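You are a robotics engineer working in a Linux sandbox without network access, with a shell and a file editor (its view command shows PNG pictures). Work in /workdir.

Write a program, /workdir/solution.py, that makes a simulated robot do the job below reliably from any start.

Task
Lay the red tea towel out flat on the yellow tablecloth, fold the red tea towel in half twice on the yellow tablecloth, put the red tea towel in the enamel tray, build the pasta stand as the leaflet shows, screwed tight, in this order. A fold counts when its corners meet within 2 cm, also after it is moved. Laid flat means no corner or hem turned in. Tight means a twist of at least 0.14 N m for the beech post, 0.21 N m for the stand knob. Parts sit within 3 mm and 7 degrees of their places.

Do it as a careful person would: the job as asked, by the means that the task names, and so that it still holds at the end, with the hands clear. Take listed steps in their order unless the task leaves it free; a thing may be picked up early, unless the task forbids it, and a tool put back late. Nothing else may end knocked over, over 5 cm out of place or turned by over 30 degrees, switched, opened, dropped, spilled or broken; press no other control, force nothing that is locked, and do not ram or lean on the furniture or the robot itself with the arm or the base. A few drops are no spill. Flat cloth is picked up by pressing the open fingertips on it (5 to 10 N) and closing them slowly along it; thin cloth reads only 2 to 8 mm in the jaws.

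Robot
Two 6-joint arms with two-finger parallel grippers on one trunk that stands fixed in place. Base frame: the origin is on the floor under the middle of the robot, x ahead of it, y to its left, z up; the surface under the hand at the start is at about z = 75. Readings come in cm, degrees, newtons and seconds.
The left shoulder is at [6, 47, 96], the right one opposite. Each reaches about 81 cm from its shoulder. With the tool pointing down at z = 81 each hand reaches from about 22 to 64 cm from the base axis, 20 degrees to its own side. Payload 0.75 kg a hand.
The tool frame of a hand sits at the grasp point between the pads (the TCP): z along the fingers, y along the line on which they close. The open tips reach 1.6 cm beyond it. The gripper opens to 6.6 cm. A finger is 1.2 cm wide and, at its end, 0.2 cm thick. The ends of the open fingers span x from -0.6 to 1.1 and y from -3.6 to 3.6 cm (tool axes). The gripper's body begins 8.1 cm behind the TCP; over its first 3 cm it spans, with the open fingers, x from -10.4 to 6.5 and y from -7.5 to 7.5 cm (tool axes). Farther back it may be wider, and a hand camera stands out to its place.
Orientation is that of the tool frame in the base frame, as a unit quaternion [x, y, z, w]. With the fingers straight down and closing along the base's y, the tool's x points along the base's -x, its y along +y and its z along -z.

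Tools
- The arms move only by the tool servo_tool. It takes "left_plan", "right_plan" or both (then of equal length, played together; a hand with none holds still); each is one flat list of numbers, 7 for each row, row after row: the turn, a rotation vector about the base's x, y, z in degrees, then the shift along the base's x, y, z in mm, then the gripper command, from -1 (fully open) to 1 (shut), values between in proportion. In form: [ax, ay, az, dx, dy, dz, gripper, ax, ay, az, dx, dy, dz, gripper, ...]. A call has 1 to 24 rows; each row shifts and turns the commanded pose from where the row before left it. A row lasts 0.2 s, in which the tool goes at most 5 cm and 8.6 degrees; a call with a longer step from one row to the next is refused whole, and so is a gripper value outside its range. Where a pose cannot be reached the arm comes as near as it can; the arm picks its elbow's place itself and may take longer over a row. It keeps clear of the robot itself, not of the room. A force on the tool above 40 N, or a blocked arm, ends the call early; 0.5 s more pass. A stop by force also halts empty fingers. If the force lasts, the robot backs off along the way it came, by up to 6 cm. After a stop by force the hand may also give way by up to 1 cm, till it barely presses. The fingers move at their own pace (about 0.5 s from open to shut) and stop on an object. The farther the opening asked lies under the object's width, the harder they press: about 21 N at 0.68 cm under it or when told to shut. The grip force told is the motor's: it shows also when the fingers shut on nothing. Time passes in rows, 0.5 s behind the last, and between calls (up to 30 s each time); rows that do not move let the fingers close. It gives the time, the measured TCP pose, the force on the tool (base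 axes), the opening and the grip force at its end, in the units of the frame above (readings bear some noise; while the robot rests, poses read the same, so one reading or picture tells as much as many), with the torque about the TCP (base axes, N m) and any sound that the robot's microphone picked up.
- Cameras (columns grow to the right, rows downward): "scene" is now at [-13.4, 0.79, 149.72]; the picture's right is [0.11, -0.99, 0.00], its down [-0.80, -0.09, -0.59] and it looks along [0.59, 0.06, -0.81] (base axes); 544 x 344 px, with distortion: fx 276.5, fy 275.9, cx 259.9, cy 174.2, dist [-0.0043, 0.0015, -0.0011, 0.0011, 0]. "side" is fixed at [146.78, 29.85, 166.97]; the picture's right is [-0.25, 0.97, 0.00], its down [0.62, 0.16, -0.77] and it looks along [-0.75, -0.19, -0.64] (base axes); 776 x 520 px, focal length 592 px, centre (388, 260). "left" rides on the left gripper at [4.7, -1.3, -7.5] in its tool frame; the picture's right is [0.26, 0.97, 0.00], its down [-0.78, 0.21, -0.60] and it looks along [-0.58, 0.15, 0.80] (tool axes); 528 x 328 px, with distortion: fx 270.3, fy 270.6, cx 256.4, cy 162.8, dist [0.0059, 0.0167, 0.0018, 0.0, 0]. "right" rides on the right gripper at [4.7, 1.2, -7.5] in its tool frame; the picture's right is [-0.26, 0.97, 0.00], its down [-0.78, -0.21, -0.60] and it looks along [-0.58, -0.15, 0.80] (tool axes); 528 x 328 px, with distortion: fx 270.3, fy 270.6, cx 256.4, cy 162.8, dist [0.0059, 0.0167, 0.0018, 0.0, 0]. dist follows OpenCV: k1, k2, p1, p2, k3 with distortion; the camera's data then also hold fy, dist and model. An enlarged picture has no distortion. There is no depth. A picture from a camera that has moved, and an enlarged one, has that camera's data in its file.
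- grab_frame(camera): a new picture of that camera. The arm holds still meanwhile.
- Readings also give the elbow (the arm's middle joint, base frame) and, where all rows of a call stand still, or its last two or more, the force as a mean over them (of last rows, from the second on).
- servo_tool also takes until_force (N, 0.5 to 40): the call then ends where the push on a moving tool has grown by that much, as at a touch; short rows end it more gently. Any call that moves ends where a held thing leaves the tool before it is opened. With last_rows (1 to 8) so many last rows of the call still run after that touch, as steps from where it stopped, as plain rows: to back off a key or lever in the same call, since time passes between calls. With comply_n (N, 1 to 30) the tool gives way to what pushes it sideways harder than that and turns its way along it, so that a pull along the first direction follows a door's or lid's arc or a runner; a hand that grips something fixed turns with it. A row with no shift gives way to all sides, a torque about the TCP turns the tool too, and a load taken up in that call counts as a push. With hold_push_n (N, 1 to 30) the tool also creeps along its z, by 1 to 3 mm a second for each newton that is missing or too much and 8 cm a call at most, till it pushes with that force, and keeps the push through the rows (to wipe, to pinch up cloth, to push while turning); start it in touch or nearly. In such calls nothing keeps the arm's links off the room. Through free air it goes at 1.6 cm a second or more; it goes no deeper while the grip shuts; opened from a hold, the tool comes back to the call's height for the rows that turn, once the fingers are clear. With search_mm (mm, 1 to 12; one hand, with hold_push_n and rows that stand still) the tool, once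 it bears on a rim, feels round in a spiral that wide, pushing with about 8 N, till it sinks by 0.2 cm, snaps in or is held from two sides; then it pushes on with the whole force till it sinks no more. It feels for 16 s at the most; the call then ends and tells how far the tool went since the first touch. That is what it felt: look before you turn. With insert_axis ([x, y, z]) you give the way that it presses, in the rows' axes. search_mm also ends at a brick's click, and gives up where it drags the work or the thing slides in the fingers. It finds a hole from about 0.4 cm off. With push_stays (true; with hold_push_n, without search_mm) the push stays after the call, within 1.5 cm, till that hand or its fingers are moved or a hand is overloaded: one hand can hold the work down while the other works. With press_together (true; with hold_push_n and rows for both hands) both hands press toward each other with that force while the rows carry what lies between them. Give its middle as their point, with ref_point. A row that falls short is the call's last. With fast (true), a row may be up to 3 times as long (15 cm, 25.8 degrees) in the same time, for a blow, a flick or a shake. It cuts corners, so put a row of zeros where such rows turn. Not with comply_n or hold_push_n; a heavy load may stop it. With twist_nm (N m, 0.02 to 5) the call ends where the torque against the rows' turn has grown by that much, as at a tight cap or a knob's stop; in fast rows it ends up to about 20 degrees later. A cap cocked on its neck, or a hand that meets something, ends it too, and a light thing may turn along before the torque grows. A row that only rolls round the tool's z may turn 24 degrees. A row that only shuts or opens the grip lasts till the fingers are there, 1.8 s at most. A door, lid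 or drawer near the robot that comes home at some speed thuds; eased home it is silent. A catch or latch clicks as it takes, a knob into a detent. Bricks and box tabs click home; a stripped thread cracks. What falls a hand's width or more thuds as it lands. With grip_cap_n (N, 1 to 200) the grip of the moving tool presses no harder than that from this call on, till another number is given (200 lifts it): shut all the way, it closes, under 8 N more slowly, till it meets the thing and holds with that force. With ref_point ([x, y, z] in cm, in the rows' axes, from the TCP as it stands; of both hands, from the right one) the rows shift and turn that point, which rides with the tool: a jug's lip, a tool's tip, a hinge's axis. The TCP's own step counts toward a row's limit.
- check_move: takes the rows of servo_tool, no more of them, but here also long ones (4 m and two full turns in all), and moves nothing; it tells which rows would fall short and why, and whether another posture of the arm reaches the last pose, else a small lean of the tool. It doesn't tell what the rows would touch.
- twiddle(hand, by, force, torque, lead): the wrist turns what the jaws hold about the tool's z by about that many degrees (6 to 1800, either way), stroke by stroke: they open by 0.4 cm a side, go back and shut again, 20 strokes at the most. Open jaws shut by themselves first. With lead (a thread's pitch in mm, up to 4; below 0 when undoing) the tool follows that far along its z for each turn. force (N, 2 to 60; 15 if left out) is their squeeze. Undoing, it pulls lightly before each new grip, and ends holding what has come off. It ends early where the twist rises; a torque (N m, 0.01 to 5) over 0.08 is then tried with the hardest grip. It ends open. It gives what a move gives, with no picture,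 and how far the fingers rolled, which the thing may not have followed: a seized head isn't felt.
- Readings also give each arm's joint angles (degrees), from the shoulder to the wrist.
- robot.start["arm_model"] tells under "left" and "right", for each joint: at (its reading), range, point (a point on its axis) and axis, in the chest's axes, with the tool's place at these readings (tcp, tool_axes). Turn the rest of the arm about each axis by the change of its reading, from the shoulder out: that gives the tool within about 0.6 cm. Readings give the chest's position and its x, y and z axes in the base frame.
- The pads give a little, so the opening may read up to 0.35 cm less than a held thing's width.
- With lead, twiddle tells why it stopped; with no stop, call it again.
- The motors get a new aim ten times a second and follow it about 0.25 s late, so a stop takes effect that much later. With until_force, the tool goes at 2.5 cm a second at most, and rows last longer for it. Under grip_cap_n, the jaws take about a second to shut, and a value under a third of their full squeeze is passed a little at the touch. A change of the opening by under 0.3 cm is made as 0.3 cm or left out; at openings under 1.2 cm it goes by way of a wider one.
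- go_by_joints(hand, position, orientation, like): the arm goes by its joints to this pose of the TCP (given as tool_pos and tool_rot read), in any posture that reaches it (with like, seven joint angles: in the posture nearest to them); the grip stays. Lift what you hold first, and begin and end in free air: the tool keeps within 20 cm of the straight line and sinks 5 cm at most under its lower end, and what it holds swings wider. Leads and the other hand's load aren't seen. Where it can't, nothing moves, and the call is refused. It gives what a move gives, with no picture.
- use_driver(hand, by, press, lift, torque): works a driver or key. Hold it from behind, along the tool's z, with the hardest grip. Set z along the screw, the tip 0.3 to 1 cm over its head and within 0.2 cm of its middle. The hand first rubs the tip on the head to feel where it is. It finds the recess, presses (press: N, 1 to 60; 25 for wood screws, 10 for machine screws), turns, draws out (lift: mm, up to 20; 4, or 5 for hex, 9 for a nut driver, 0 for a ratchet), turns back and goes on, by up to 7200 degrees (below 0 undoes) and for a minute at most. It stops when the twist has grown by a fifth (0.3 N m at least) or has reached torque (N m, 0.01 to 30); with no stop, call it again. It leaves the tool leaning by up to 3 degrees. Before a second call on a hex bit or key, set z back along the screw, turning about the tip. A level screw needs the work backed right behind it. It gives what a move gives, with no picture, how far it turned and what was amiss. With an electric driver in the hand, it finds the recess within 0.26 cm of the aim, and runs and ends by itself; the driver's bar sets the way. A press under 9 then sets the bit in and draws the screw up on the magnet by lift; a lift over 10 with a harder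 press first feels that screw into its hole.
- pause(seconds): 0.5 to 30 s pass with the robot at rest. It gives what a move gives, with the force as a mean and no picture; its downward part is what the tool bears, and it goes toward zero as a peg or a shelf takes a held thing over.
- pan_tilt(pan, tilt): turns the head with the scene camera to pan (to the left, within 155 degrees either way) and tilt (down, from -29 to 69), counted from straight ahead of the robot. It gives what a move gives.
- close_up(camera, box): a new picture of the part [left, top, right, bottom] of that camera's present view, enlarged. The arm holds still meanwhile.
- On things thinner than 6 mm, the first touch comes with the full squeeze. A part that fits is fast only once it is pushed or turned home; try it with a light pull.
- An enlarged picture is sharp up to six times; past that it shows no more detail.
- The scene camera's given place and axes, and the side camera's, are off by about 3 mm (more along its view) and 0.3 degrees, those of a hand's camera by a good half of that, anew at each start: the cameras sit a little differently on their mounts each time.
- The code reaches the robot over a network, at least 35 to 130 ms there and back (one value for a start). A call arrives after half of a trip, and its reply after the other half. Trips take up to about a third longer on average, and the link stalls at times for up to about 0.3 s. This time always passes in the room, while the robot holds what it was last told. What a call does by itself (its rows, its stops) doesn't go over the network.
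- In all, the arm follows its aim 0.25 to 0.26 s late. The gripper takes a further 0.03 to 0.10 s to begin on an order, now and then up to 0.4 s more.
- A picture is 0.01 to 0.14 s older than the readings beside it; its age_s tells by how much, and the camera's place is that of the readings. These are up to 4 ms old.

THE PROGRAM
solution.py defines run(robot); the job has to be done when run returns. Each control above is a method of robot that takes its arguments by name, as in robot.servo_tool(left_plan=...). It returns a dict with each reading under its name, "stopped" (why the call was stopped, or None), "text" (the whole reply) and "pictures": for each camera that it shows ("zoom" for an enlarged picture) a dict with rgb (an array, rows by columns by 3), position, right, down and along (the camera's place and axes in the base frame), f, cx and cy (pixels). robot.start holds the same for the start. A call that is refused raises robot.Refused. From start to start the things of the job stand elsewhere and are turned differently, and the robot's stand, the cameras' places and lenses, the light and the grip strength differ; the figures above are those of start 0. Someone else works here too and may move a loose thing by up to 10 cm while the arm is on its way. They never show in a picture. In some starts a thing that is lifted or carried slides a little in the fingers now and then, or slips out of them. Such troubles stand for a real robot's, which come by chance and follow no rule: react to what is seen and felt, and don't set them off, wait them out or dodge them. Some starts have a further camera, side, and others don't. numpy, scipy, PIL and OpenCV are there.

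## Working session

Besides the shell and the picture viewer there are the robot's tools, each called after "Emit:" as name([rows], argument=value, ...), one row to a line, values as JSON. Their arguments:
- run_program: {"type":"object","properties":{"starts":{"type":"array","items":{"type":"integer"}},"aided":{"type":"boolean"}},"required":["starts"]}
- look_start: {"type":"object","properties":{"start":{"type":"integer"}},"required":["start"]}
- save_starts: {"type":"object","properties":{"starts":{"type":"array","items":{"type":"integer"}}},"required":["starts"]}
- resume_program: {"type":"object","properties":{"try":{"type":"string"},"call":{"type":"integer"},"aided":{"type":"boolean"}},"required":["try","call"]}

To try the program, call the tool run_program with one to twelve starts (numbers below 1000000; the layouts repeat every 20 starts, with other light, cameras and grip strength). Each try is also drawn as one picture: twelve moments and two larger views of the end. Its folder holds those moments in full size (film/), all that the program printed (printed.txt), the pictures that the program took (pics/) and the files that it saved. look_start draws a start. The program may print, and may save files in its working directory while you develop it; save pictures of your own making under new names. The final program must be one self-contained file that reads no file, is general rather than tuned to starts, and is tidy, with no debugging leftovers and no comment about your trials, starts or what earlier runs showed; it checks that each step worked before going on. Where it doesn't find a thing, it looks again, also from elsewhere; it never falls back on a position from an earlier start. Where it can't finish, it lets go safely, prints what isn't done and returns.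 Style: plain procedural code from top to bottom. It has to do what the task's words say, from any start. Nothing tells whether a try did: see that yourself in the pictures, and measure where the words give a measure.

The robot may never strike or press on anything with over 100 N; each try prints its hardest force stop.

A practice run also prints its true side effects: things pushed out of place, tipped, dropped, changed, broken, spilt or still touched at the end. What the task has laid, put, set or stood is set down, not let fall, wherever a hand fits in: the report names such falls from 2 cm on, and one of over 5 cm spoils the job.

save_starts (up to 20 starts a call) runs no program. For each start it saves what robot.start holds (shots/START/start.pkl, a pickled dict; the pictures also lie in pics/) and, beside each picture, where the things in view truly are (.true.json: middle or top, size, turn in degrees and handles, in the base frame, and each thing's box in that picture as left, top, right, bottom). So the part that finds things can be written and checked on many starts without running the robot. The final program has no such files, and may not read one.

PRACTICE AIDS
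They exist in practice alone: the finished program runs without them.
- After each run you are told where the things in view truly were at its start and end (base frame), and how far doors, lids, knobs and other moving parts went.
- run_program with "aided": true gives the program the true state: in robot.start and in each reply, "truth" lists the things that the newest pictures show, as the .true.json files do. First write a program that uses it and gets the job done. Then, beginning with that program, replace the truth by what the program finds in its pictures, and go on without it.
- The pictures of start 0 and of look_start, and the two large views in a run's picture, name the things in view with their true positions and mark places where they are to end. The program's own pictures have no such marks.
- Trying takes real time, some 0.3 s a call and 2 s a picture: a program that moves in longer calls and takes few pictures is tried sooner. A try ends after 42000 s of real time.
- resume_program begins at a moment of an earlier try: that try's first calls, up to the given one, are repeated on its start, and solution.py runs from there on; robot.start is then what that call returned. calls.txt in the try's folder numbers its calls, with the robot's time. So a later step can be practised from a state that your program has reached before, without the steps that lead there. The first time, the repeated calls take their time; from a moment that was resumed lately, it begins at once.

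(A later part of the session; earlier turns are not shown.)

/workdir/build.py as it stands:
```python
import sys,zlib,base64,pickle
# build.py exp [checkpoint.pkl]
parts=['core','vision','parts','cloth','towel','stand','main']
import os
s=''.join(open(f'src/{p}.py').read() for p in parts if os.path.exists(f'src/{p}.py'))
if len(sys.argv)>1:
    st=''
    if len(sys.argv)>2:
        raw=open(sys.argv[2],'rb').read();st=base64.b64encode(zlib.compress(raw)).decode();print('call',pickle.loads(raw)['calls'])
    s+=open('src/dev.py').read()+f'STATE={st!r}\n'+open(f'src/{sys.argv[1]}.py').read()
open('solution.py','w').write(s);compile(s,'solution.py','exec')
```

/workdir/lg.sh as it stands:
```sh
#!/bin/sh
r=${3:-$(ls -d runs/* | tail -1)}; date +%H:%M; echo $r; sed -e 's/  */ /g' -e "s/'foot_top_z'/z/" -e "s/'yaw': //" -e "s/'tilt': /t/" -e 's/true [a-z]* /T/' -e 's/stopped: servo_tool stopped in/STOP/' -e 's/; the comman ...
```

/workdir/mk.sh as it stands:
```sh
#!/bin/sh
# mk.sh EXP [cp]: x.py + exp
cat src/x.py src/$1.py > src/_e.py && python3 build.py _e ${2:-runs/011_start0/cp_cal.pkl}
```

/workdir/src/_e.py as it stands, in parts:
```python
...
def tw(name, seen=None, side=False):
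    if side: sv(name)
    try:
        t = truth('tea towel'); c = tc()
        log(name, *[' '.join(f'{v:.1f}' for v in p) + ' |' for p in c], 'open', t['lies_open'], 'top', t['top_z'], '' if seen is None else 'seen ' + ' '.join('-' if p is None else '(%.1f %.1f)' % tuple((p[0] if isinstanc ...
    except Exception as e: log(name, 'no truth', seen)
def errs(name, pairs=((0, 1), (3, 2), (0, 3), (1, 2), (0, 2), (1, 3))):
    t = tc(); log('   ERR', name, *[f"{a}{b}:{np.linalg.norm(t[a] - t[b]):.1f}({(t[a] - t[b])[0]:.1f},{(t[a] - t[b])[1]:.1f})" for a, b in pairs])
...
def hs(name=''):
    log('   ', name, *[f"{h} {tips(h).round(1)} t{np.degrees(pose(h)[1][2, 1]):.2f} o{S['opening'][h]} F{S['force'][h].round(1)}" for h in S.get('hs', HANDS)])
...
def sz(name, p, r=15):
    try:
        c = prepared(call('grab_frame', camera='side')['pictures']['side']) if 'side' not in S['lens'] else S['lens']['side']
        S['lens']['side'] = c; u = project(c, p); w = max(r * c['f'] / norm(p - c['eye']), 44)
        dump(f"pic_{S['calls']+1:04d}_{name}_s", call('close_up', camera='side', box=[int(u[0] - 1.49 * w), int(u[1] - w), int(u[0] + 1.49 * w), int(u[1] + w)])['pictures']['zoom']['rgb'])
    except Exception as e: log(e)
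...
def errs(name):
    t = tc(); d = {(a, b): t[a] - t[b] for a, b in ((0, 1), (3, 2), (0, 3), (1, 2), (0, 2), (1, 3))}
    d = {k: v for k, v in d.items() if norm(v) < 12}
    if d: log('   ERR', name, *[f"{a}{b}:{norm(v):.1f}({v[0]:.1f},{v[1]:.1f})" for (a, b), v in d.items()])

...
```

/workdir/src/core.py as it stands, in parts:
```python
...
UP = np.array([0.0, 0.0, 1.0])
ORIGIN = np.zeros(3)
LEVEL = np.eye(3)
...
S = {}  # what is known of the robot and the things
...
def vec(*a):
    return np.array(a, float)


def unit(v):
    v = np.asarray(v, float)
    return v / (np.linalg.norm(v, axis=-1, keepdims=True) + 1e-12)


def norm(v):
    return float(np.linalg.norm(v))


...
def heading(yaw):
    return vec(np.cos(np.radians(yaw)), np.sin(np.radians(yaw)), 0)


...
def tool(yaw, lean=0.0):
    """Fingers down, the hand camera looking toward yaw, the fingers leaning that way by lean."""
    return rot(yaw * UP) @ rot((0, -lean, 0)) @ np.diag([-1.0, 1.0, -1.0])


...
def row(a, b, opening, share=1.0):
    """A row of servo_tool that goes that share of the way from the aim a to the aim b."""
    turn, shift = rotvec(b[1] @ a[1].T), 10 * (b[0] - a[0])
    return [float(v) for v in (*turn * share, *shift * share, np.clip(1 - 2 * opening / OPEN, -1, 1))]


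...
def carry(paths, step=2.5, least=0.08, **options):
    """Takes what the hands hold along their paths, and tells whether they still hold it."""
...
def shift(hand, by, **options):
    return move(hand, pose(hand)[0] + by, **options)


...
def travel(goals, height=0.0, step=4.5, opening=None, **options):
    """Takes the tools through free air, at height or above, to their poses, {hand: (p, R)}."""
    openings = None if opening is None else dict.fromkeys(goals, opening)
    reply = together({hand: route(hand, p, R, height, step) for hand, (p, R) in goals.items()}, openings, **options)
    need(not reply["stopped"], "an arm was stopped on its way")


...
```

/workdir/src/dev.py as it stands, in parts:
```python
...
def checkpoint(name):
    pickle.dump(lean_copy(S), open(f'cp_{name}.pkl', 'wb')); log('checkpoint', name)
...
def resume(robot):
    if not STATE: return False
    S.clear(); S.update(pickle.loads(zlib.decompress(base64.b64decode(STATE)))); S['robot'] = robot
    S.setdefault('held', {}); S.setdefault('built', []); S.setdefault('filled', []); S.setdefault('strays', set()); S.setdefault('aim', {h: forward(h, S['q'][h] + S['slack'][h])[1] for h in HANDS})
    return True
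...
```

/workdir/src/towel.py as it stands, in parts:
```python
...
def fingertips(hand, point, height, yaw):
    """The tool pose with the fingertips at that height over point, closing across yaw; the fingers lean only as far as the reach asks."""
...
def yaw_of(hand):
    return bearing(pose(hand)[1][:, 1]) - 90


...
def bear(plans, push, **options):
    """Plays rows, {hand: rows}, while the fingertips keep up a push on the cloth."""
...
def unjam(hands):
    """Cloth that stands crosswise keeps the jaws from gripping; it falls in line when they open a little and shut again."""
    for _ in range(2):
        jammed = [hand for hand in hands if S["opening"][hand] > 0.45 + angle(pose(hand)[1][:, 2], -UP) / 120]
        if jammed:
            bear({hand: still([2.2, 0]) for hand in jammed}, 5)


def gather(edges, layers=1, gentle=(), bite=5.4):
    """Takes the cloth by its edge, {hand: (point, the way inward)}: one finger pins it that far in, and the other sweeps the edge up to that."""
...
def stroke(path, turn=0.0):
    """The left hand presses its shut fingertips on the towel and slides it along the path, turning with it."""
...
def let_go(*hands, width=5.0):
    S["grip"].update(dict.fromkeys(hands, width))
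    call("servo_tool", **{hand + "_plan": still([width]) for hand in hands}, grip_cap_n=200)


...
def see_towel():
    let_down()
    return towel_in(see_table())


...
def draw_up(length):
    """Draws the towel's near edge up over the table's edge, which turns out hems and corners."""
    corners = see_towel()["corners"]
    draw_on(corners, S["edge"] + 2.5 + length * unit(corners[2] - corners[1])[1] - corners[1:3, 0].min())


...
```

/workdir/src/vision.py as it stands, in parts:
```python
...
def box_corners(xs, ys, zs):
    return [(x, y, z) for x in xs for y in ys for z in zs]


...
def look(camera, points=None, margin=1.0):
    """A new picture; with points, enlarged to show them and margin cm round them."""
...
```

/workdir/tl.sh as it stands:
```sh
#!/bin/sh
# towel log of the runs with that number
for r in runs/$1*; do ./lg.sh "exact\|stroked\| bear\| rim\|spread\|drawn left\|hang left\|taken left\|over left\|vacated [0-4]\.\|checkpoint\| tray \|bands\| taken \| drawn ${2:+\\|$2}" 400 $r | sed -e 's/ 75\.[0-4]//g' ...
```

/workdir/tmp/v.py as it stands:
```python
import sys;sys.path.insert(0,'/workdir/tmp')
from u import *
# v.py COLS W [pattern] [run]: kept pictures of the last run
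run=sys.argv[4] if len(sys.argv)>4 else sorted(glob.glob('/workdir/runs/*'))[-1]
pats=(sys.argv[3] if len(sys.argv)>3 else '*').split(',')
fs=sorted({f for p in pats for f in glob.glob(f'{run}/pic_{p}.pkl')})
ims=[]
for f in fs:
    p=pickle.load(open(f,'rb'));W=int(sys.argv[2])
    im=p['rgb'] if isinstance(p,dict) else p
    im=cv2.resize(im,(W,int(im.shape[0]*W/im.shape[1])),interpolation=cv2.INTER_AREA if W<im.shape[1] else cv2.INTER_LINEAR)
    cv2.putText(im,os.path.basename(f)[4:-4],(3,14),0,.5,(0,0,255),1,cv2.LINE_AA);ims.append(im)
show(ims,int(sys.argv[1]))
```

View /workdir/tmp/m.png

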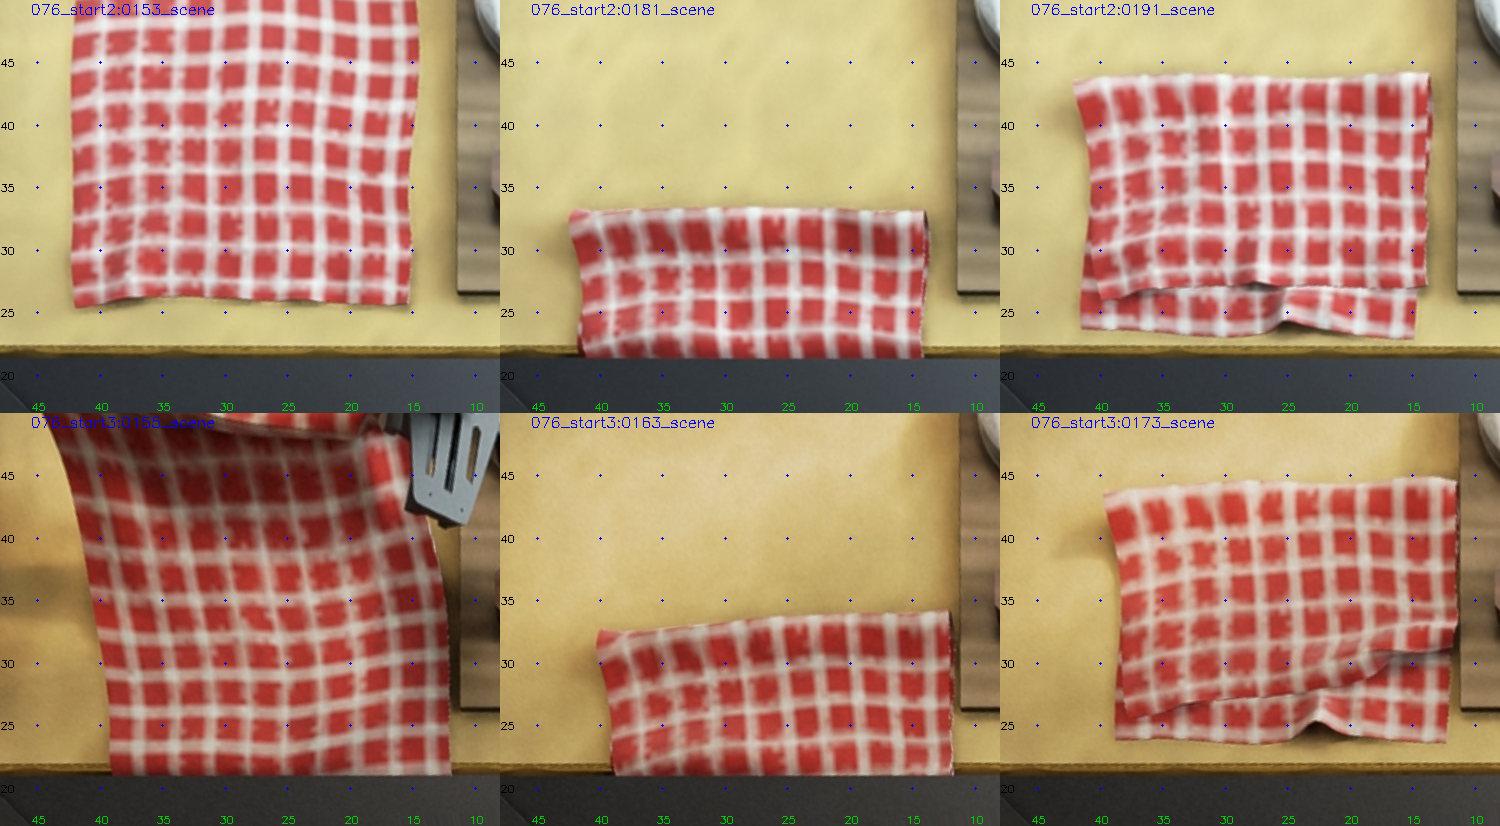

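```bash
cd /workdir && awk '/#153 /,/#183 /' runs/076_start2/log.txt | grep -v "seen\|vacated" | cut -c1-210; echo; awk '/#136 /,/#165 /' runs/076_start3/log.txt | grep -v "seen\|vacated\|exact" | cut -c1-210
```

```text
[257#153 402] sides [37.05 27.97 36.27 27.29] 0.66 0.95
[257#153 402] pattern [374, 373, 377, 373, 370]
[264#157 409]     bear left [28.4 40.6 75. ] t-0.81 o6.36 F[0.3 0.4 5.7] right [28.1 17.2 75.4] t-0.81 o6.44 F[-2.6 -5.7  3.7]
[266#158 413]     bear left [28.4 40.6 75. ] t-0.75 o6.38 F[-3.4  1.4 13.7] right [28.1 17.3 75.3] t-0.97 o6.44 F[-4.  -8.8  7.8]
[267#159 417]     bear left [28.3 40.6 75. ] t-0.61 o6.43 F[-0.9  0.9 10. ] right [28.1 17.5 75.4] t-0.73 o6.46 F[-2.9 -7.6  7.9]
[270#160 426]     bear left [30.7 40.5 75.2] t0.30 o1.31 F[-7.9  1.8 15.5] right [30.3 17.8 75.4] t-0.16 o0.4 F[ -7.3 -10.1  10.6]
[272#161 432]     bear left [30.8 40.5 75.2] t0.16 o0.28 F[-2.6 -0.6  7.8] right [30.3 17.8 75.4] t-0.12 o0.4 F[-3.9 -3.9  9.9]
[272#161 432]     pinched left [30.8 40.5 75.2] t0.16 o0.28 F[-2.6 -0.6  7.8] right [30.3 17.8 75.4] t-0.12 o0.4 F[-3.9 -3.9  9.9]
[276#163 445]       exact? left [24.  40.5 81.2] t5.14 o0.28 F[ 3.2 -0.9 -3.2] right [23.6 17.8 80.5] t-6.89 o0.24 F[ 3.7 12.2 -2.1]
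[277#164 448]       exact? left [24.  40.5 81.2] t5.15 o0.28 F[ 4.  -1.8 -2.5] right [23.3 17.8 81.1] t-6.32 o0.24 F[ 3.3 12.6 -1.4]
[277#165 448]     taken left [24.  40.5 81.2] t5.15 o0.28 F[ 4.  -1.8 -2.5] right [23.3 17.8 81.1] t-6.32 o0.24 F[ 3.3 12.6 -1.4]
[277#165 448] taken 23.8 15.8 80.9 | 55.3 15.8 75.1 | 54.3 43.9 75.1 | 24.4 40.6 82.0 | open 0.85 top 83.0 
[277#165 448] hang [32.6  32.56]
[280#166 459]     hang left [ 24.7  39.9 110. ] t0.44 o0.28 F[ 0.5  0.5 -3.5] right [ 24.9  17.1 110.4] t-12.03 o0.24 F[ 3.1 11.3  3.2]
[280#166 459] hang 25.4 15.3 109.7 | 24.9 15.8 78.1 | 24.2 42.0 78.4 | 25.1 40.1 110.8 | open 0.09 top 112.2 
[284#167 470]       exact? left [19.3 39.7 95.7] t0.79 o0.28 F[ 0.1 -5.6  2.3] right [19.  15.6 96.5] t-6.11 o0.24 F[-2.7 -5.1 -2.3]
[285#168 473]       exact? left [19.3 39.8 95.6] t0.76 o0.28 F[ 0.1 -3.   2. ] right [19.6 15.9 95.6] t-5.96 o0.24 F[-3.2 -7.6 -2.9]
[291#169 486]       exact? left [42.4 39.8 81.5] t0.34 o0.28 F[-4.  -3.5  1.2] right [42.1 16.1 82. ] t-20.65 o0.24 F[0.9 5.7 1.9]
[292#170 489]       exact? left [42.8 39.8 82.2] t-0.30 o0.28 F[-0.4 -5.7 -3.1] right [42.7 16.  82. ] t-21.16 o0.24 F[-6.2 -4.6  1.4]
[292#171 490] bands [9.1 9.2 9.7 9.2 8.4] guess 10.45
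[292#171 490]     drawn left [42.8 39.8 82.2] t-0.30 o0.28 F[-0.4 -5.7 -3.1] right [42.7 16.  82. ] t-21.16 o0.24 F[-6.2 -4.6  1.4]
[292#171 490] drawn 43.3 14.1 81.5 | 20.7 14.8 67.2 | 21.3 42.5 68.0 | 43.2 40.1 83.0 | open 0.64 top 84.2 
[292#171 490] over [8.1 7.4] hang [31.3  30.85] sides [14.6 41.4]
[293#172 494]       exact? left [42.8 39.8 82.1] t0.27 o0.28 F[-4.8 -3.8  0.3] right [42.9 16.1 82. ] t-21.40 o0.24 F[-5.2 -3.7  2. ]
[293#172 494]       exact? left [42.8 39.8 82.1] t0.27 o0.28 F[-4.8 -3.8  0.3] right [42.9 16.1 82. ] t-21.40 o0.24 F[-5.2 -3.7  2. ]
[293#173 495] bands [9.  9.1 9.6 9.1 8.3] guess 9.28
[293#173 495]     drawn left [42.8 39.8 82.1] t0.27 o0.28 F[-4.8 -3.8  0.3] right [42.9 16.1 82. ] t-21.40 o0.24 F[-5.2 -3.7  2. ]
[293#173 495] drawn 43.5 14.2 81.4 | 21.1 14.8 67.2 | 21.5 42.5 68.0 | 43.1 40.1 82.8 | open 0.64 top 84.1 
[293#173 495] over [8.  7.3] hang [31.41 30.69] sides [14.6 41.4]
[298#174 509]       exact? left [22.6 40.3 77.9] t7.03 o0.28 F[ 1.3 -5.6  2.3] right [21.9 16.1 78.7] t-5.04 o0.24 F[ 2.8 12.5  0.4]
[300#175 513]       exact? left [22.7 39.9 77.4] t7.41 o0.28 F[-3.8 -2.   1.4] right [21.3 15.9 76.5] t-4.20 o0.24 F[-2.7 -6.4  1.3]
[301#176 516]     over left [22.7 39.9 77.4] t7.35 o0.28 F[-2.1 -0.7  2.5] right [21.3 16.1 77.2] t-3.95 o0.24 F[ 2.   7.2 -1.7]
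[301#177 517] over 21.8 14.1 77.2 | 20.7 14.9 66.7 | 21.8 42.4 67.5 | 23.1 40.0 78.2 | open 0.36 top 79.2 
[307#182 528] bands [9.3 9.3 9.4 9.2 9.8] guess 8.8
[307#182 528] TOP [8.3 8.8] bottom [8.  7.3] total [15.76 15.33] sides [14.4 41.6]

[237#136 352] sides [37.04 27.74 36.3  28.05] 0.38 0.95
[237#136 352] pattern [373, 372, 374, 370, 369]
[244#140 360]     bear left [26.5 40.4 74.9] t-0.67 o6.42 F[0.8 0.1 4.2] right [28.1 15.9 75.2] t-0.87 o6.42 F[-2.8 -7.4  3.9]
[245#141 362]     bear left [26.5 40.4 74.9] t-0.60 o6.42 F[-3.5  2.3 14.4] right [28.1 16.1 75.2] t-0.95 o6.42 F[-2.6 -7.2  6.8]
[246#142 364]     bear left [26.5 40.4 75. ] t-0.42 o6.48 F[ 0.   0.7 10.1] right [28.1 16.2 75.2] t-0.57 o6.42 F[-2.9 -8.9  9. ]
[250#143 371]     bear left [28.8 40.5 75. ] t0.26 o0.24 F[-4.7 -0.3 11.1] right [30.1 16.9 75.3] t0.11 o0.42 F[-6.1 -8.9  9.7]
[250#143 371]     pinched left [28.8 40.5 75. ] t0.26 o0.24 F[-4.7 -0.3 11.1] right [30.1 16.9 75.3] t0.11 o0.42 F[-6.1 -8.9  9.7]
[255#147 383]     taken left [22.3 40.6 81.1] t8.25 o0.24 F[ 0.2  0.6 -5.2] right [23.2 16.9 80.8] t-7.35 o0.27 F[ 3.1 12.9 -2. ]
[255#147 383] taken 24.3 15.6 80.9 | 55.7 15.1 75.1 | 55.0 43.0 75.1 | 22.7 42.5 81.3 | open 0.91 top 82.9 
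[255#147 383] hang [32.86 33.19]
[258#148 390]     hang left [ 24.4  40.2 110.8] t0.35 o0.24 F[ 1.1  0.7 -4.5] right [ 24.5  16.9 110.8] t-12.31 o0.27 F[1.9 6.5 0.3]
[258#148 390] hang 25.6 15.6 110.2 | 28.1 15.8 78.4 | 21.7 38.5 76.7 | 25.1 42.0 110.8 | open 0.13 top 112.5 
[270#153 418] bands [ 8.7  9.1 10.3 10.6 10.6] guess 10.12
[270#153 418]     drawn left [43.2 40.2 82.4] t-0.23 o0.24 F[ 1.1  0.5 -2.6] right [42.8 15.7 82.4] t-19.86 o0.27 F[-5.6 -9.9  0.4]
[270#153 418] drawn 43.8 14.4 82.0 | 21.4 10.8 67.5 | 21.3 38.1 65.3 | 43.8 42.0 82.6 | open 0.65 top 84.3 
[270#153 418] over [7.7 9.6] hang [31.64 33.88] sides [11.2 37.8]
[271#155 424] bands [7.3 7.7 8.5 8.6 8.3] guess 8.63
[271#155 424]     drawn left [45.9 40.1 82.4] t0.08 o0.24 F[-6.   0.4 -0.5] right [43.4 15.8 82.3] t-18.12 o0.27 F[ 6.2  9.8 -1.4]
[271#155 424] drawn 44.2 14.6 81.9 | 21.0 11.9 69.1 | 21.5 39.6 67.4 | 46.7 42.0 82.6 | open 0.68 top 84.3 
[271#155 424] over [6.3 7.3] hang [30.75 34.3 ] sides [12.2 39. ]
[279#158 442]     over left [19.1 37.4 77.5] t9.77 o0.24 F[-2.3  1.6  2.6] right [22.7 13.5 77.5] t-6.77 o0.27 F[ 3.6 12.5 -1.7]
[279#159 442] over 23.9 12.2 77.7 | 21.4 12.4 67.4 | 21.6 39.9 67.5 | 19.4 39.4 77.9 | open 0.39 top 79.5 
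[285#164 454] bands [8.2 8.4 8.6 8.8 9.9] guess 8.7
[285#164 454] TOP [7.2 8.9] bottom [6.3 7.3] total [12.83 16.36] sides [11.8 39. ]
```

```bash
cd /workdir && for r in 075_start1 075_start2; do echo $r; awk '/checkpoint flat/,/checkpoint fold1/' runs/$r/log.txt | grep  "pinched\|hang\| over \|drawn\|seen\|taken [0-9]\|bear" | sed -e 's/ F\[[^]]*\]//g' -e 's/ 75\.[0-4] |/|/g' -e 's/  */ /g'| cut -c1-150; done
```

```text
075_start1
[172#105 248] seen 25.3 14.1| 63.1 11.8| 63.7 39.8| 25.9 41.0| open 1.0 top 75.9 seen (25.5 13.9) (62.7 11.5) (63.0 39.5) (26.2 40.5)
[179#109 256] bear left [28.6 38.9 75.1] t-0.49 o6.51 right [28.1 15.7 75.3] t-0.97 o6.59
[180#110 259] bear left [28.6 38.9 75.1] t-0.47 o6.55 right [28.1 15.7 75.3] t-0.95 o6.59
[182#111 261] bear left [28.6 38.9 75.1] t-0.43 o6.57 right [28.1 15.8 75.4] t-0.50 o6.59
[184#112 268] bear left [30.9 38.9 75.1] t0.16 o0.25 right [30.1 16. 75.4] t-0.08 o0.29
[184#112 268] pinched left [30.9 38.9 75.1] t0.16 o0.25 right [30.1 16. 75.4] t-0.08 o0.29
[189#116 282] taken 23.0 14.8 80.9 | 52.7 11.8| 54.2 39.6| 24.1 39.5 82.7 | open 0.86 top 82.7 
[189#116 282] hang [31.52 31.77]
[193#117 289] hang left [ 25. 38.6 111.8] t0.29 o0.25 right [ 25.8 16.3 112.2] t-12.94 o0.28
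[193#117 289] hang 25.9 15.2 111.7 | 23.3 12.9 80.9 | 25.1 40.2 79.7 | 25.3 39.5 113.5 | open 0.1 top 114.3 
[206#124 325] drawn left [45.1 38.4 84.9] t-0.17 o0.25 right [45.2 15.4 84.4] t-22.76 o0.28
[206#124 325] drawn 45.2 14.2 84.0 | 20.6 11.8 71.2 | 22.0 39.4 69.3 | 45.1 39.1 86.4 | open 0.69 top 86.4 
[206#124 325] over [7.4 8. ] hang [33.79 34.55]
[208#126 330] drawn left [47.9 38.5 84.5] t0.14 o0.25 right [47.3 15.3 84.5] t-24.12 o0.28
[208#126 330] drawn 47.4 14.2 84.0 | 20.2 12.3 73.5 | 20.2 40.0 72.4 | 47.9 39.2 86.0 | open 0.75 top 86.3 
[208#126 330] over [5.5 5.9] hang [34.1 35.02]
[211#130 338] drawn left [48.5 38.5 84.6] t-0.10 o0.25 right [47.7 15.5 85. ] t-24.48 o0.28
[211#130 338] drawn 47.7 14.3 84.5 | 20.7 12.4 73.8 | 20.3 40.2 73.5 | 48.5 39.2 86.1 | open 0.77 top 87.0 
[211#130 338] over [4.8 5.1] hang [34. 34.89]
[218#133 358] over left [21.1 38.5 77.5] t9.05 o0.25 right [22.3 15.1 77.3] t-6.42 o0.28
[218#134 359] over 22.5 13.8 77.5 | 20.6 12.4 74.0 | 20.2 40.2 73.5 | 21.2 39.1 79.3 | open 0.41 top 79.3 
[225#138 374] seen 21.8 12.4 66.9 | 21.5 12.2 73.1 | 21.1 40.0 71.9 | 20.8 39.0 65.4 | open 0.38 top 76.9 seen (21.8 12.4) (35.5 11.7) (33.5 40.1) (21
[231#142 381] bear left [32.8 25.8 75.1] t0.02 o0.0 right [ 26.1 -11.9 92.9] t-0.67 o3.49
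[238#147 397] seen 24.4 11.6| 30.4 11.7| 28.8 39.2| 22.7 38.1| open 0.58 top 77.2 seen (24.8 11.7) (45.4 11.4) (44.4 39.3) (22.5 37.4)
[238#148 397] seen 24.4 11.6| 30.4 11.7| 28.8 39.2| 22.7 38.1| open 0.58 top 77.2 seen (24.8 11.7) (45.4 11.4) (44.4 39.3) (22.5 37.5)
[244#152 406] bear left [43.8 25.3 75.2] t0.16 o0.0 right [ 26.1 -11.9 92.9] t-0.67 o3.49
[250#156 418] seen 28.3 11.4| 34.1 11.6| 33.0 39.0| 27.0 38.0| open 0.56 top 77.3 seen (28.6 12.0) (49.6 11.0) (48.8 38.9) (26.8 37.5)
[257#160 426] bear left [30.5 13.7 75.1] t0.03 o0.0 right [ 26.1 -11.9 92.9] t-0.67 o3.49
[264#165 437] seen 25.1 13.4| 33.9 11.6| 33.0 39.0| 26.7 39.8| open 0.58 top 76.9 seen (25.4 13.3) (49.0 11.3) (48.2 38.5) (26.6 40.0)
[264#166 438] seen 25.1 13.4| 33.9 11.6| 33.0 39.0| 26.7 39.8| open 0.58 top 76.9 seen (25.4 13.3) (49.0 11.3) (48.2 38.5) (26.5 40.0)
075_start2
[190#115 267] seen 28.2 12.2 76.3 | 65.1 13.7| 63.3 41.5| 25.9 38.9| open 1.0 top 76.3 seen (27.9 11.6) (64.0 13.4) (62.0 41.3) (25.3 38.7)
[198#119 274] bear left [29.7 13.5 75. ] t0.13 o0.0 right [ 26.3 -12. 92. ] t-0.53 o5.04
[205#124 286] seen 26.0 13.9 76.3 | 63.0 12.3| 63.5 40.2| 26.1 40.6| open 1.0 top 76.3 seen (25.2 13.4) (61.8 12.2) (62.4 40.2) (25.4 40.2)
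[212#128 294] bear left [27.7 38.5 75.1] t-0.43 o6.55 right [27.8 15.4 75.3] t-0.72 o6.59
[214#129 297] bear left [27.7 38.5 75.1] t-0.42 o6.55 right [27.8 15.5 75.3] t-0.72 o6.59
[216#130 304] bear left [30.2 38.6 75.1] t-0.47 o0.53 right [29.9 16.1 75.3] t-0.47 o0.26
[222#131 321] bear left [30.3 38.6 75.1] t-0.37 o0.37 right [30. 16.1 75.3] t-0.47 o0.26
[222#131 321] pinched left [30.3 38.6 75.1] t-0.37 o0.37 right [30. 16.1 75.3] t-0.47 o0.26
[228#135 337] taken 23.4 16.4 81.5 | 54.7 11.7| 56.0 39.4| 23.7 40.8 81.1 | open 0.89 top 82.9 
[228#135 337] hang [33.21 33.43]
[231#136 347] hang left [ 24.6 38.5 111.5] t-0.46 o0.23 right [ 24.9 16.6 111.6] t-12.42 o0.26
[231#136 347] hang 25.1 16.9 112.5 | 29.1 12.8 80.1 | 23.0 37.0 77.5 | 25.0 40.6 111.4 | open 0.1 top 113.6 
[245#143 382] drawn left [44.6 38.8 84.6] t-0.33 o0.23 right [44.3 15.4 84.3] t-21.74 o0.26
[245#143 382] drawn 44.6 15.8 85.2 | 21.6 9.8 70.2 | 21.4 37.2 67.3 | 45.0 41.0 84.6 | open 0.67 top 86.4 
[245#143 382] over [5.8 6.8] hang [31.68 33.18]
[246#145 387] drawn left [46. 38.7 84.5] t0.46 o0.23 right [44.8 15.4 84.3] t-20.58 o0.26
[246#145 387] drawn 45.0 15.8 85.2 | 21.2 9.9 70.5 | 21.7 37.2 67.4 | 46.4 41.0 84.4 | open 0.68 top 86.2 
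[246#145 387] over [5.5 6.4] hang [31.83 34.1 ]
[248#147 391] drawn left [47.1 38.7 84.4] t0.06 o0.23 right [45. 15.4 84.3] t-19.05 o0.26
[248#147 391] drawn 45.3 15.8 85.2 | 21.8 11.1 71.1 | 22.1 38.5 69.3 | 47.6 41.0 84.4 | open 0.7 top 86.2 
[248#147 391] over [4.1 4.7] hang [30.62 33.46]
[254#149 411] over left [22.1 38.6 77.4] t7.09 o0.23 right [25. 15.3 77.4] t-9.03 o0.26
[254#150 412] over 25.4 15.8 78.1 | 21.6 10.9 71.1 | 21.9 38.5 69.2 | 22.1 40.6 77.6 | open 0.43 top 79.3 
[260#154 421] seen 23.6 14.8| 21.6 10.9 71.1 | 21.9 38.5 69.2 | 20.3 39.9 72.2 | open 0.45 top 78.2 seen (21.4 11.2) (36.6 11.8) (36.2 40.4) (21.3 40.
[266#158 430] bear left [35. 26. 75.1] t-0.01 o0.0 right [ 26. -12. 93.1] t-0.90 o3.46
[273#163 442] seen 30.4 15.2| 24.5 11.6| 23.2 38.2| 26.3 39.8| open 0.58 top 77.0 seen (24.0 11.6) (42.9 11.7) (43.2 39.9) (23.0 38.9)
```

```bash
cd /workdir
cat > src/e30.py <<'E'

def run(robot):
    resume(robot); S['hs'] = ['left']
    c = see_towel()['corners']
    start = c[::3].mean(0) + 8.5 * heading(0)
    stroke([start, vec(S['edge'] + 1.5, start[1], 75)])
    t = see_towel(); c = t['corners']; out = np.cross(unit(c[2] - c[1]), UP)
    checkpoint('back')
    m = t['outline'][np.argmin(np.linalg.norm(t['outline'] - c[1:3].mean(0), axis=1))]
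    gather({'left': (m, -out)}, 1); unjam(['left']); yaw = yaw_of('left')
    for way in (((13, 3), (8, 6), (2, 7.5)), ((-4, 8),), ((-9, 7.5), (-12, 6), (-14.3, 3))):
        carry({'left': [fingertips('left', m + (d - 19) * out, h, yaw) for d, h in way]}, 1.5)
        hs('arc'); sz('arc', vec(35, 29, 78), 20); tw('arc')
    let_go('left', width=3); see_towel(); sz('arc', vec(35, 29, 78), 20)
    draw_up(19); see_towel(); errs('end'); sz('arc', vec(35, 29, 78), 20)
E
./mk.sh e30 runs/076_start3/cp_flat.pkl
```

```text
call 127
```

Emit:
resume_program(try="076_start3", call=127, aided=true)

```text
start 3: the program ran to its end; ended at 283 s after 39 calls; force stops 0; side effects: towel tray was pushed out of place; picture: runs/077_start3/film.png
truly, at the start (base frame, cm): red tea towel middle [46.3, 26.5, 75.9], its own corners [[29.9, 33.9, 75.1], [28.1, 20.8, 75.1], [63.4, 20.1, 75.1], [61.7, 34.9, 75.1]], 51% lying open; yellow tablecloth top [58.6, 16.1, 75.0], turned -90.0 degrees; towel tray top [41.3, 52.3, 75.4], turned -93.0 degrees; marble foot middle [50.1, 3.1, 77.6], turned -90.0 degrees; walnut hub middle [34.6, 5.1, 77.0], turned -90.0 degrees; brass washer middle [49.1, -12.9, 76.9], turned -90.0 degrees; drying rod middle [36.1, -2.4, 77.1], turned -90.0 degrees; drying rod middle [36.1, -6.2, 77.1], turned -90.0 degrees; drying rod middle [36.1, -10.0, 77.1], turned -90.0 degrees; drying rod middle [36.1, -13.8, 77.1], turned -90.0 degrees; drying rod middle [36.1, -17.6, 77.1], turned -90.0 degrees; drying rod middle [36.1, -21.4, 77.1], turned -90.0 degrees; drying rod middle [36.1, -25.2, 77.1], turned -90.0 degrees; drying rod middle [36.1, -29.0, 77.1], turned -90.0 degrees; beech post middle [55.6, -17.8, 77.7], turned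 0.0 degrees; stand knob middle [49.1, -20.9, 77.4], turned -90.0 degrees
truly, at the end (base frame, cm): red tea towel middle [34.9, 27.9, 75.3], its own corners [[25.9, 42.2, 75.1], [26.2, 15.0, 75.1], [23.9, 15.5, 75.2], [39.4, 29.8, 75.3]], 51% lying open; yellow tablecloth top [58.6, 16.1, 75.0], turned -90.0 degrees; towel tray top [46.1, 59.1, 75.4], turned -91.0 degrees; marble foot middle [50.1, 3.1, 77.6], turned -90.0 degrees; walnut hub middle [34.6, 5.1, 77.0], turned -90.0 degrees; brass washer middle [49.1, -12.9, 76.9], turned -90.0 degrees; drying rod middle [36.1, -2.4, 77.1], turned -90.0 degrees; drying rod middle [36.1, -6.2, 77.1], turned -90.0 degrees; drying rod middle [36.1, -10.0, 77.1], turned -90.0 degrees; drying rod middle [36.1, -13.8, 77.1], turned -90.0 degrees; drying rod middle [36.1, -17.6, 77.1], turned -90.0 degrees; drying rod middle [36.1, -21.4, 77.1], turned -90.0 degrees; drying rod middle [36.1, -25.2, 77.1], turned -90.0 degrees; drying rod middle [36.1, -29.0, 77.1], turned -90.0 degrees; beech post middle [55.6, -17.8, 77.7], turned 0.0 degrees; stand knob middle [49.1, -20.9, 77.4], turned -90.0 degrees
```

```bash
cd /workdir && ./tl.sh 077; python3 tmp/v.py 3 520 '*_s'
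```

```text
22:47
runs/077_start3
224#128 seen 27.5 15.2|65.4 17.1|63.3 45.0|25.6 42.8|open 1.0 seen (27.1 15.0) (64.1 16.8) (61.4 44.7) (25.3 42.2)
239#137 seen 22.0 14.8 69.3|54.2 16.4|52.6 44.0|22.2 42.0 68.1|open 0.89 seen (21.1 15.3) (52.8 16.4) (50.9 43.7) (20.9 41.8)
258#146 arc left [36. 28.4 82.9] t0.57 o0.93
258#148 arc 21.3 15.1 70.4|41.0 25.9 77.0|44.0 30.9|22.2 42.5 69.3|open 0.58 
260#149 arc left [29.7 27.8 83.2] t0.24 o0.93
260#150 arc 21.4 15.1 70.3|34.0 25.6 77.4|38.2 30.8 75.7|22.2 42.5 69.3|open 0.46 
263#151 arc left [20.4 27.7 79.6] t0.26 o0.93
263#152 arc 21.5 15.2 70.1|27.3 24.4|30.8 30.4|22.2 42.5 69.1|open 0.36 
269#155 seen 21.9 15.2 69.6|20.3 15.9 67.4|29.2 30.6|22.2 42.6 69.1|open 0.38 seen (21.0 15.5) (32.6 14.5) (32.5 42.4) (21.2 41.6)
283#165 seen 26.6 15.2|24.3 15.8|39.8 30.1|26.3 42.5|open 0.51 seen (23.6 15.3) (42.2 14.0) (43.7 41.9) (26.0 42.0)
283#165 ERR end 01:2.4(2.3,-0.5)
```

View /workdir/tmp/m.png

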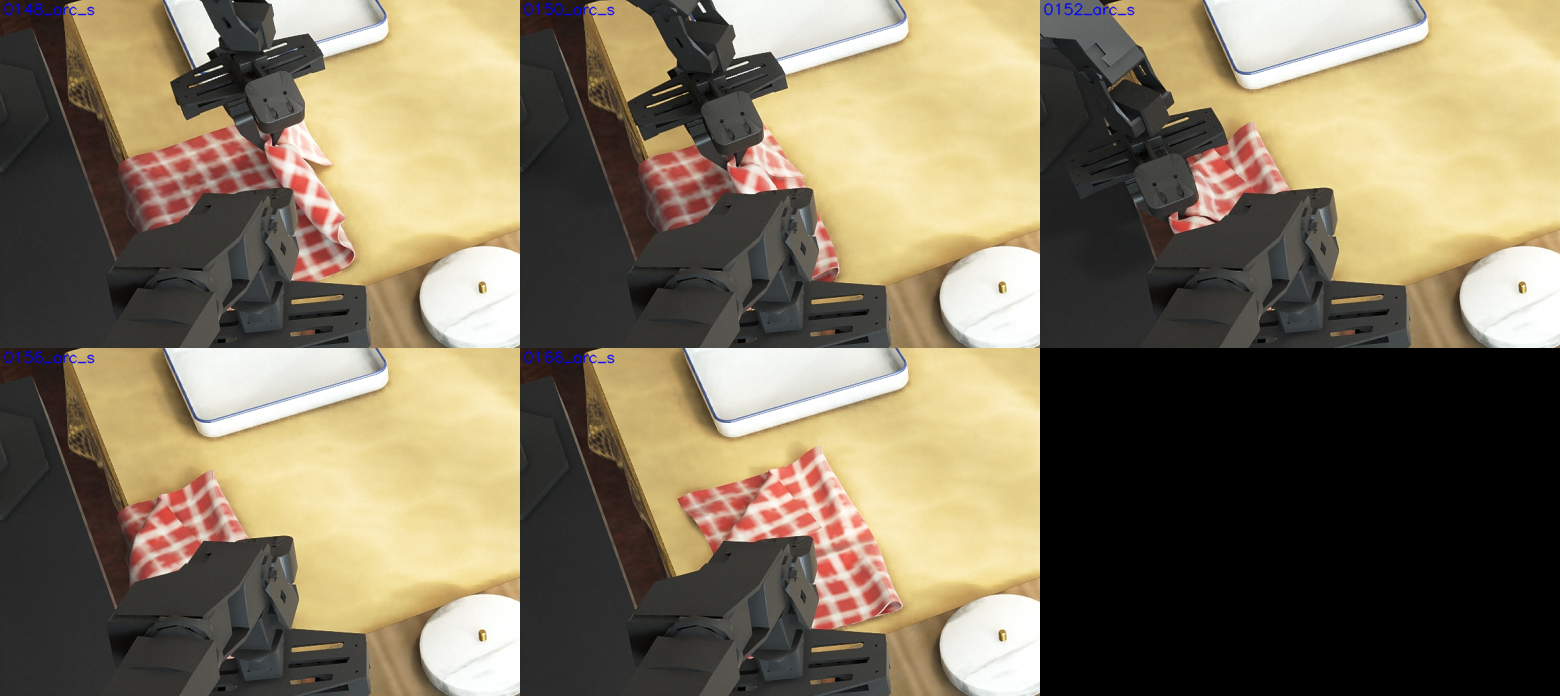

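```bash
cd /workdir && grep -n "^def look" -A22 src/vision.py | head -60; cat > src/e31.py <<'E'

def run(robot):
    resume(robot); S['hs'] = ['left']
    c = see_towel()['corners']
    v = unit(c[3] - c[0]); u = np.cross(v, UP); p = c[0] + 1.6 * v
    travel({'right': (c[0] + vec(2, -13, 8), tool(90, 45))}, 90, opening=6.6)
    def cl(drifts, push, gentle):
        o = S['opening']['left']
        for goal in (o, 5.3, 4.3, 3.3, 2.3, 1.7, 1.2, 0):
            steps = np.linspace(o, goal, 3 if o - goal > 0.7 and goal else 2)
            bear({'left': sum((row((ORIGIN, LEVEL), ((a - max(b, .6)) * drifts['left'], LEVEL), b) for a, b in zip(steps, steps[1:])), [])}, push, push_stays=True); o = goal
            look('right', box_corners((p[0] - 1.5, p[0] + 8), (p[1] - 2, p[1]), (75, 78))); tw('g')
        S['grip']['left'] = 0
    global close_along; close_along = cl
    gather({'left': (p, u)}, 1, (), 5.5)
    shift('left', vec(-1, 0, 2)); look('right', box_corners((p[0] - 1.5, p[0] + 8), (p[1] - 2, p[1]), (75, 79)))
E
./mk.sh e31 runs/076_start3/cp_flat.pkl
```

```text
323:def look(camera, points=None, margin=1.0):
324-    """A new picture; with points, enlarged to show them and margin cm round them."""
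325-    if points is not None:
326-        view, points = whole_view(camera), np.atleast_2d(points)
327-        pixels = project(view, points)
328-        room = margin * view["f"] / norm(points.mean(0) - view["eye"])
329-        low, high = np.maximum(pixels.min(0) - room, 0), np.minimum(pixels.max(0) + room, view["size"])
330-        share = max(((high - low) / view["size"]).max(), 1 / 6)
331-        if share < 0.85:
332-            size = share * view["size"]
333-            corner = np.clip((low + high - size) / 2, 0, view["size"] - size)
334-            box = [int(v) for v in np.r_[corner, corner + size].round()]
335-            return aimed(camera, call("close_up", camera=camera, box=box)["pictures"]["zoom"])
336-    return aimed(camera, call("grab_frame", camera=camera)["pictures"][camera])
337-
338-
339-def point_head(pan, tilt):
340-    call("pan_tilt", pan=pan, tilt=tilt)
341-    S["lens"]["scene"] = prepared(call("grab_frame", camera="scene")["pictures"]["scene"])
342-
343-
344-def viewpoint(hand, target, yaw, lean, distance, slant=22):
345-    """The tool pose from which the hand camera has target at that distance, clear of the fingers."""
call 127
```

Emit:
resume_program(try="076_start3", call=127, aided=true)

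```text
start 3: the program ran to its end; ended at 247 s after 25 calls; force stops 0; side effects: towel tray was pushed out of place; pasta towel is still touched; picture: runs/078_start3/film.png
truly, at the start (base frame, cm): red tea towel middle [46.3, 26.5, 75.9], its own corners [[29.9, 33.9, 75.1], [28.1, 20.8, 75.1], [63.4, 20.1, 75.1], [61.7, 34.9, 75.1]], 51% lying open; yellow tablecloth top [58.6, 16.1, 75.0], turned -90.0 degrees; towel tray top [41.3, 52.3, 75.4], turned -93.0 degrees; marble foot middle [50.1, 3.1, 77.6], turned -90.0 degrees; walnut hub middle [34.6, 5.1, 77.0], turned -90.0 degrees; brass washer middle [49.1, -12.9, 76.9], turned -90.0 degrees; drying rod middle [36.1, -2.4, 77.1], turned -90.0 degrees; drying rod middle [36.1, -6.2, 77.1], turned -90.0 degrees; drying rod middle [36.1, -10.0, 77.1], turned -90.0 degrees; drying rod middle [36.1, -13.8, 77.1], turned -90.0 degrees; drying rod middle [36.1, -17.6, 77.1], turned -90.0 degrees; drying rod middle [36.1, -21.4, 77.1], turned -90.0 degrees; drying rod middle [36.1, -25.2, 77.1], turned -90.0 degrees; drying rod middle [36.1, -29.0, 77.1], turned -90.0 degrees; beech post middle [55.6, -17.8, 77.7], turned 0.0 degrees; stand knob middle [49.1, -20.9, 77.4], turned -90.0 degrees
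truly, at the end (base frame, cm): red tea towel middle [44.7, 28.8, 75.3], its own corners [[24.3, 41.3, 75.1], [31.3, 15.4, 77.0], [63.6, 15.8, 75.1], [62.3, 43.8, 75.1]], 96% lying open; yellow tablecloth top [58.6, 16.1, 75.0], turned -90.0 degrees; towel tray top [46.1, 59.1, 75.4], turned -91.0 degrees; marble foot middle [50.1, 3.1, 77.6], turned -90.0 degrees; walnut hub middle [34.6, 5.1, 77.0], turned -90.0 degrees; brass washer middle [49.1, -12.9, 76.9], turned -90.0 degrees; drying rod middle [36.1, -2.4, 77.1], turned -90.0 degrees; drying rod middle [36.1, -6.2, 77.1], turned -90.0 degrees; drying rod middle [36.1, -10.0, 77.1], turned -90.0 degrees; drying rod middle [36.1, -13.8, 77.1], turned -90.0 degrees; drying rod middle [36.1, -17.6, 77.1], turned -90.0 degrees; drying rod middle [36.1, -21.4, 77.1], turned -90.0 degrees; drying rod middle [36.1, -25.2, 77.1], turned -90.0 degrees; drying rod middle [36.1, -29.0, 77.1], turned -90.0 degrees; beech post middle [55.6, -17.8, 77.7], turned 0.0 degrees; stand knob middle [49.1, -20.9, 77.4], turned -90.0 degrees
```

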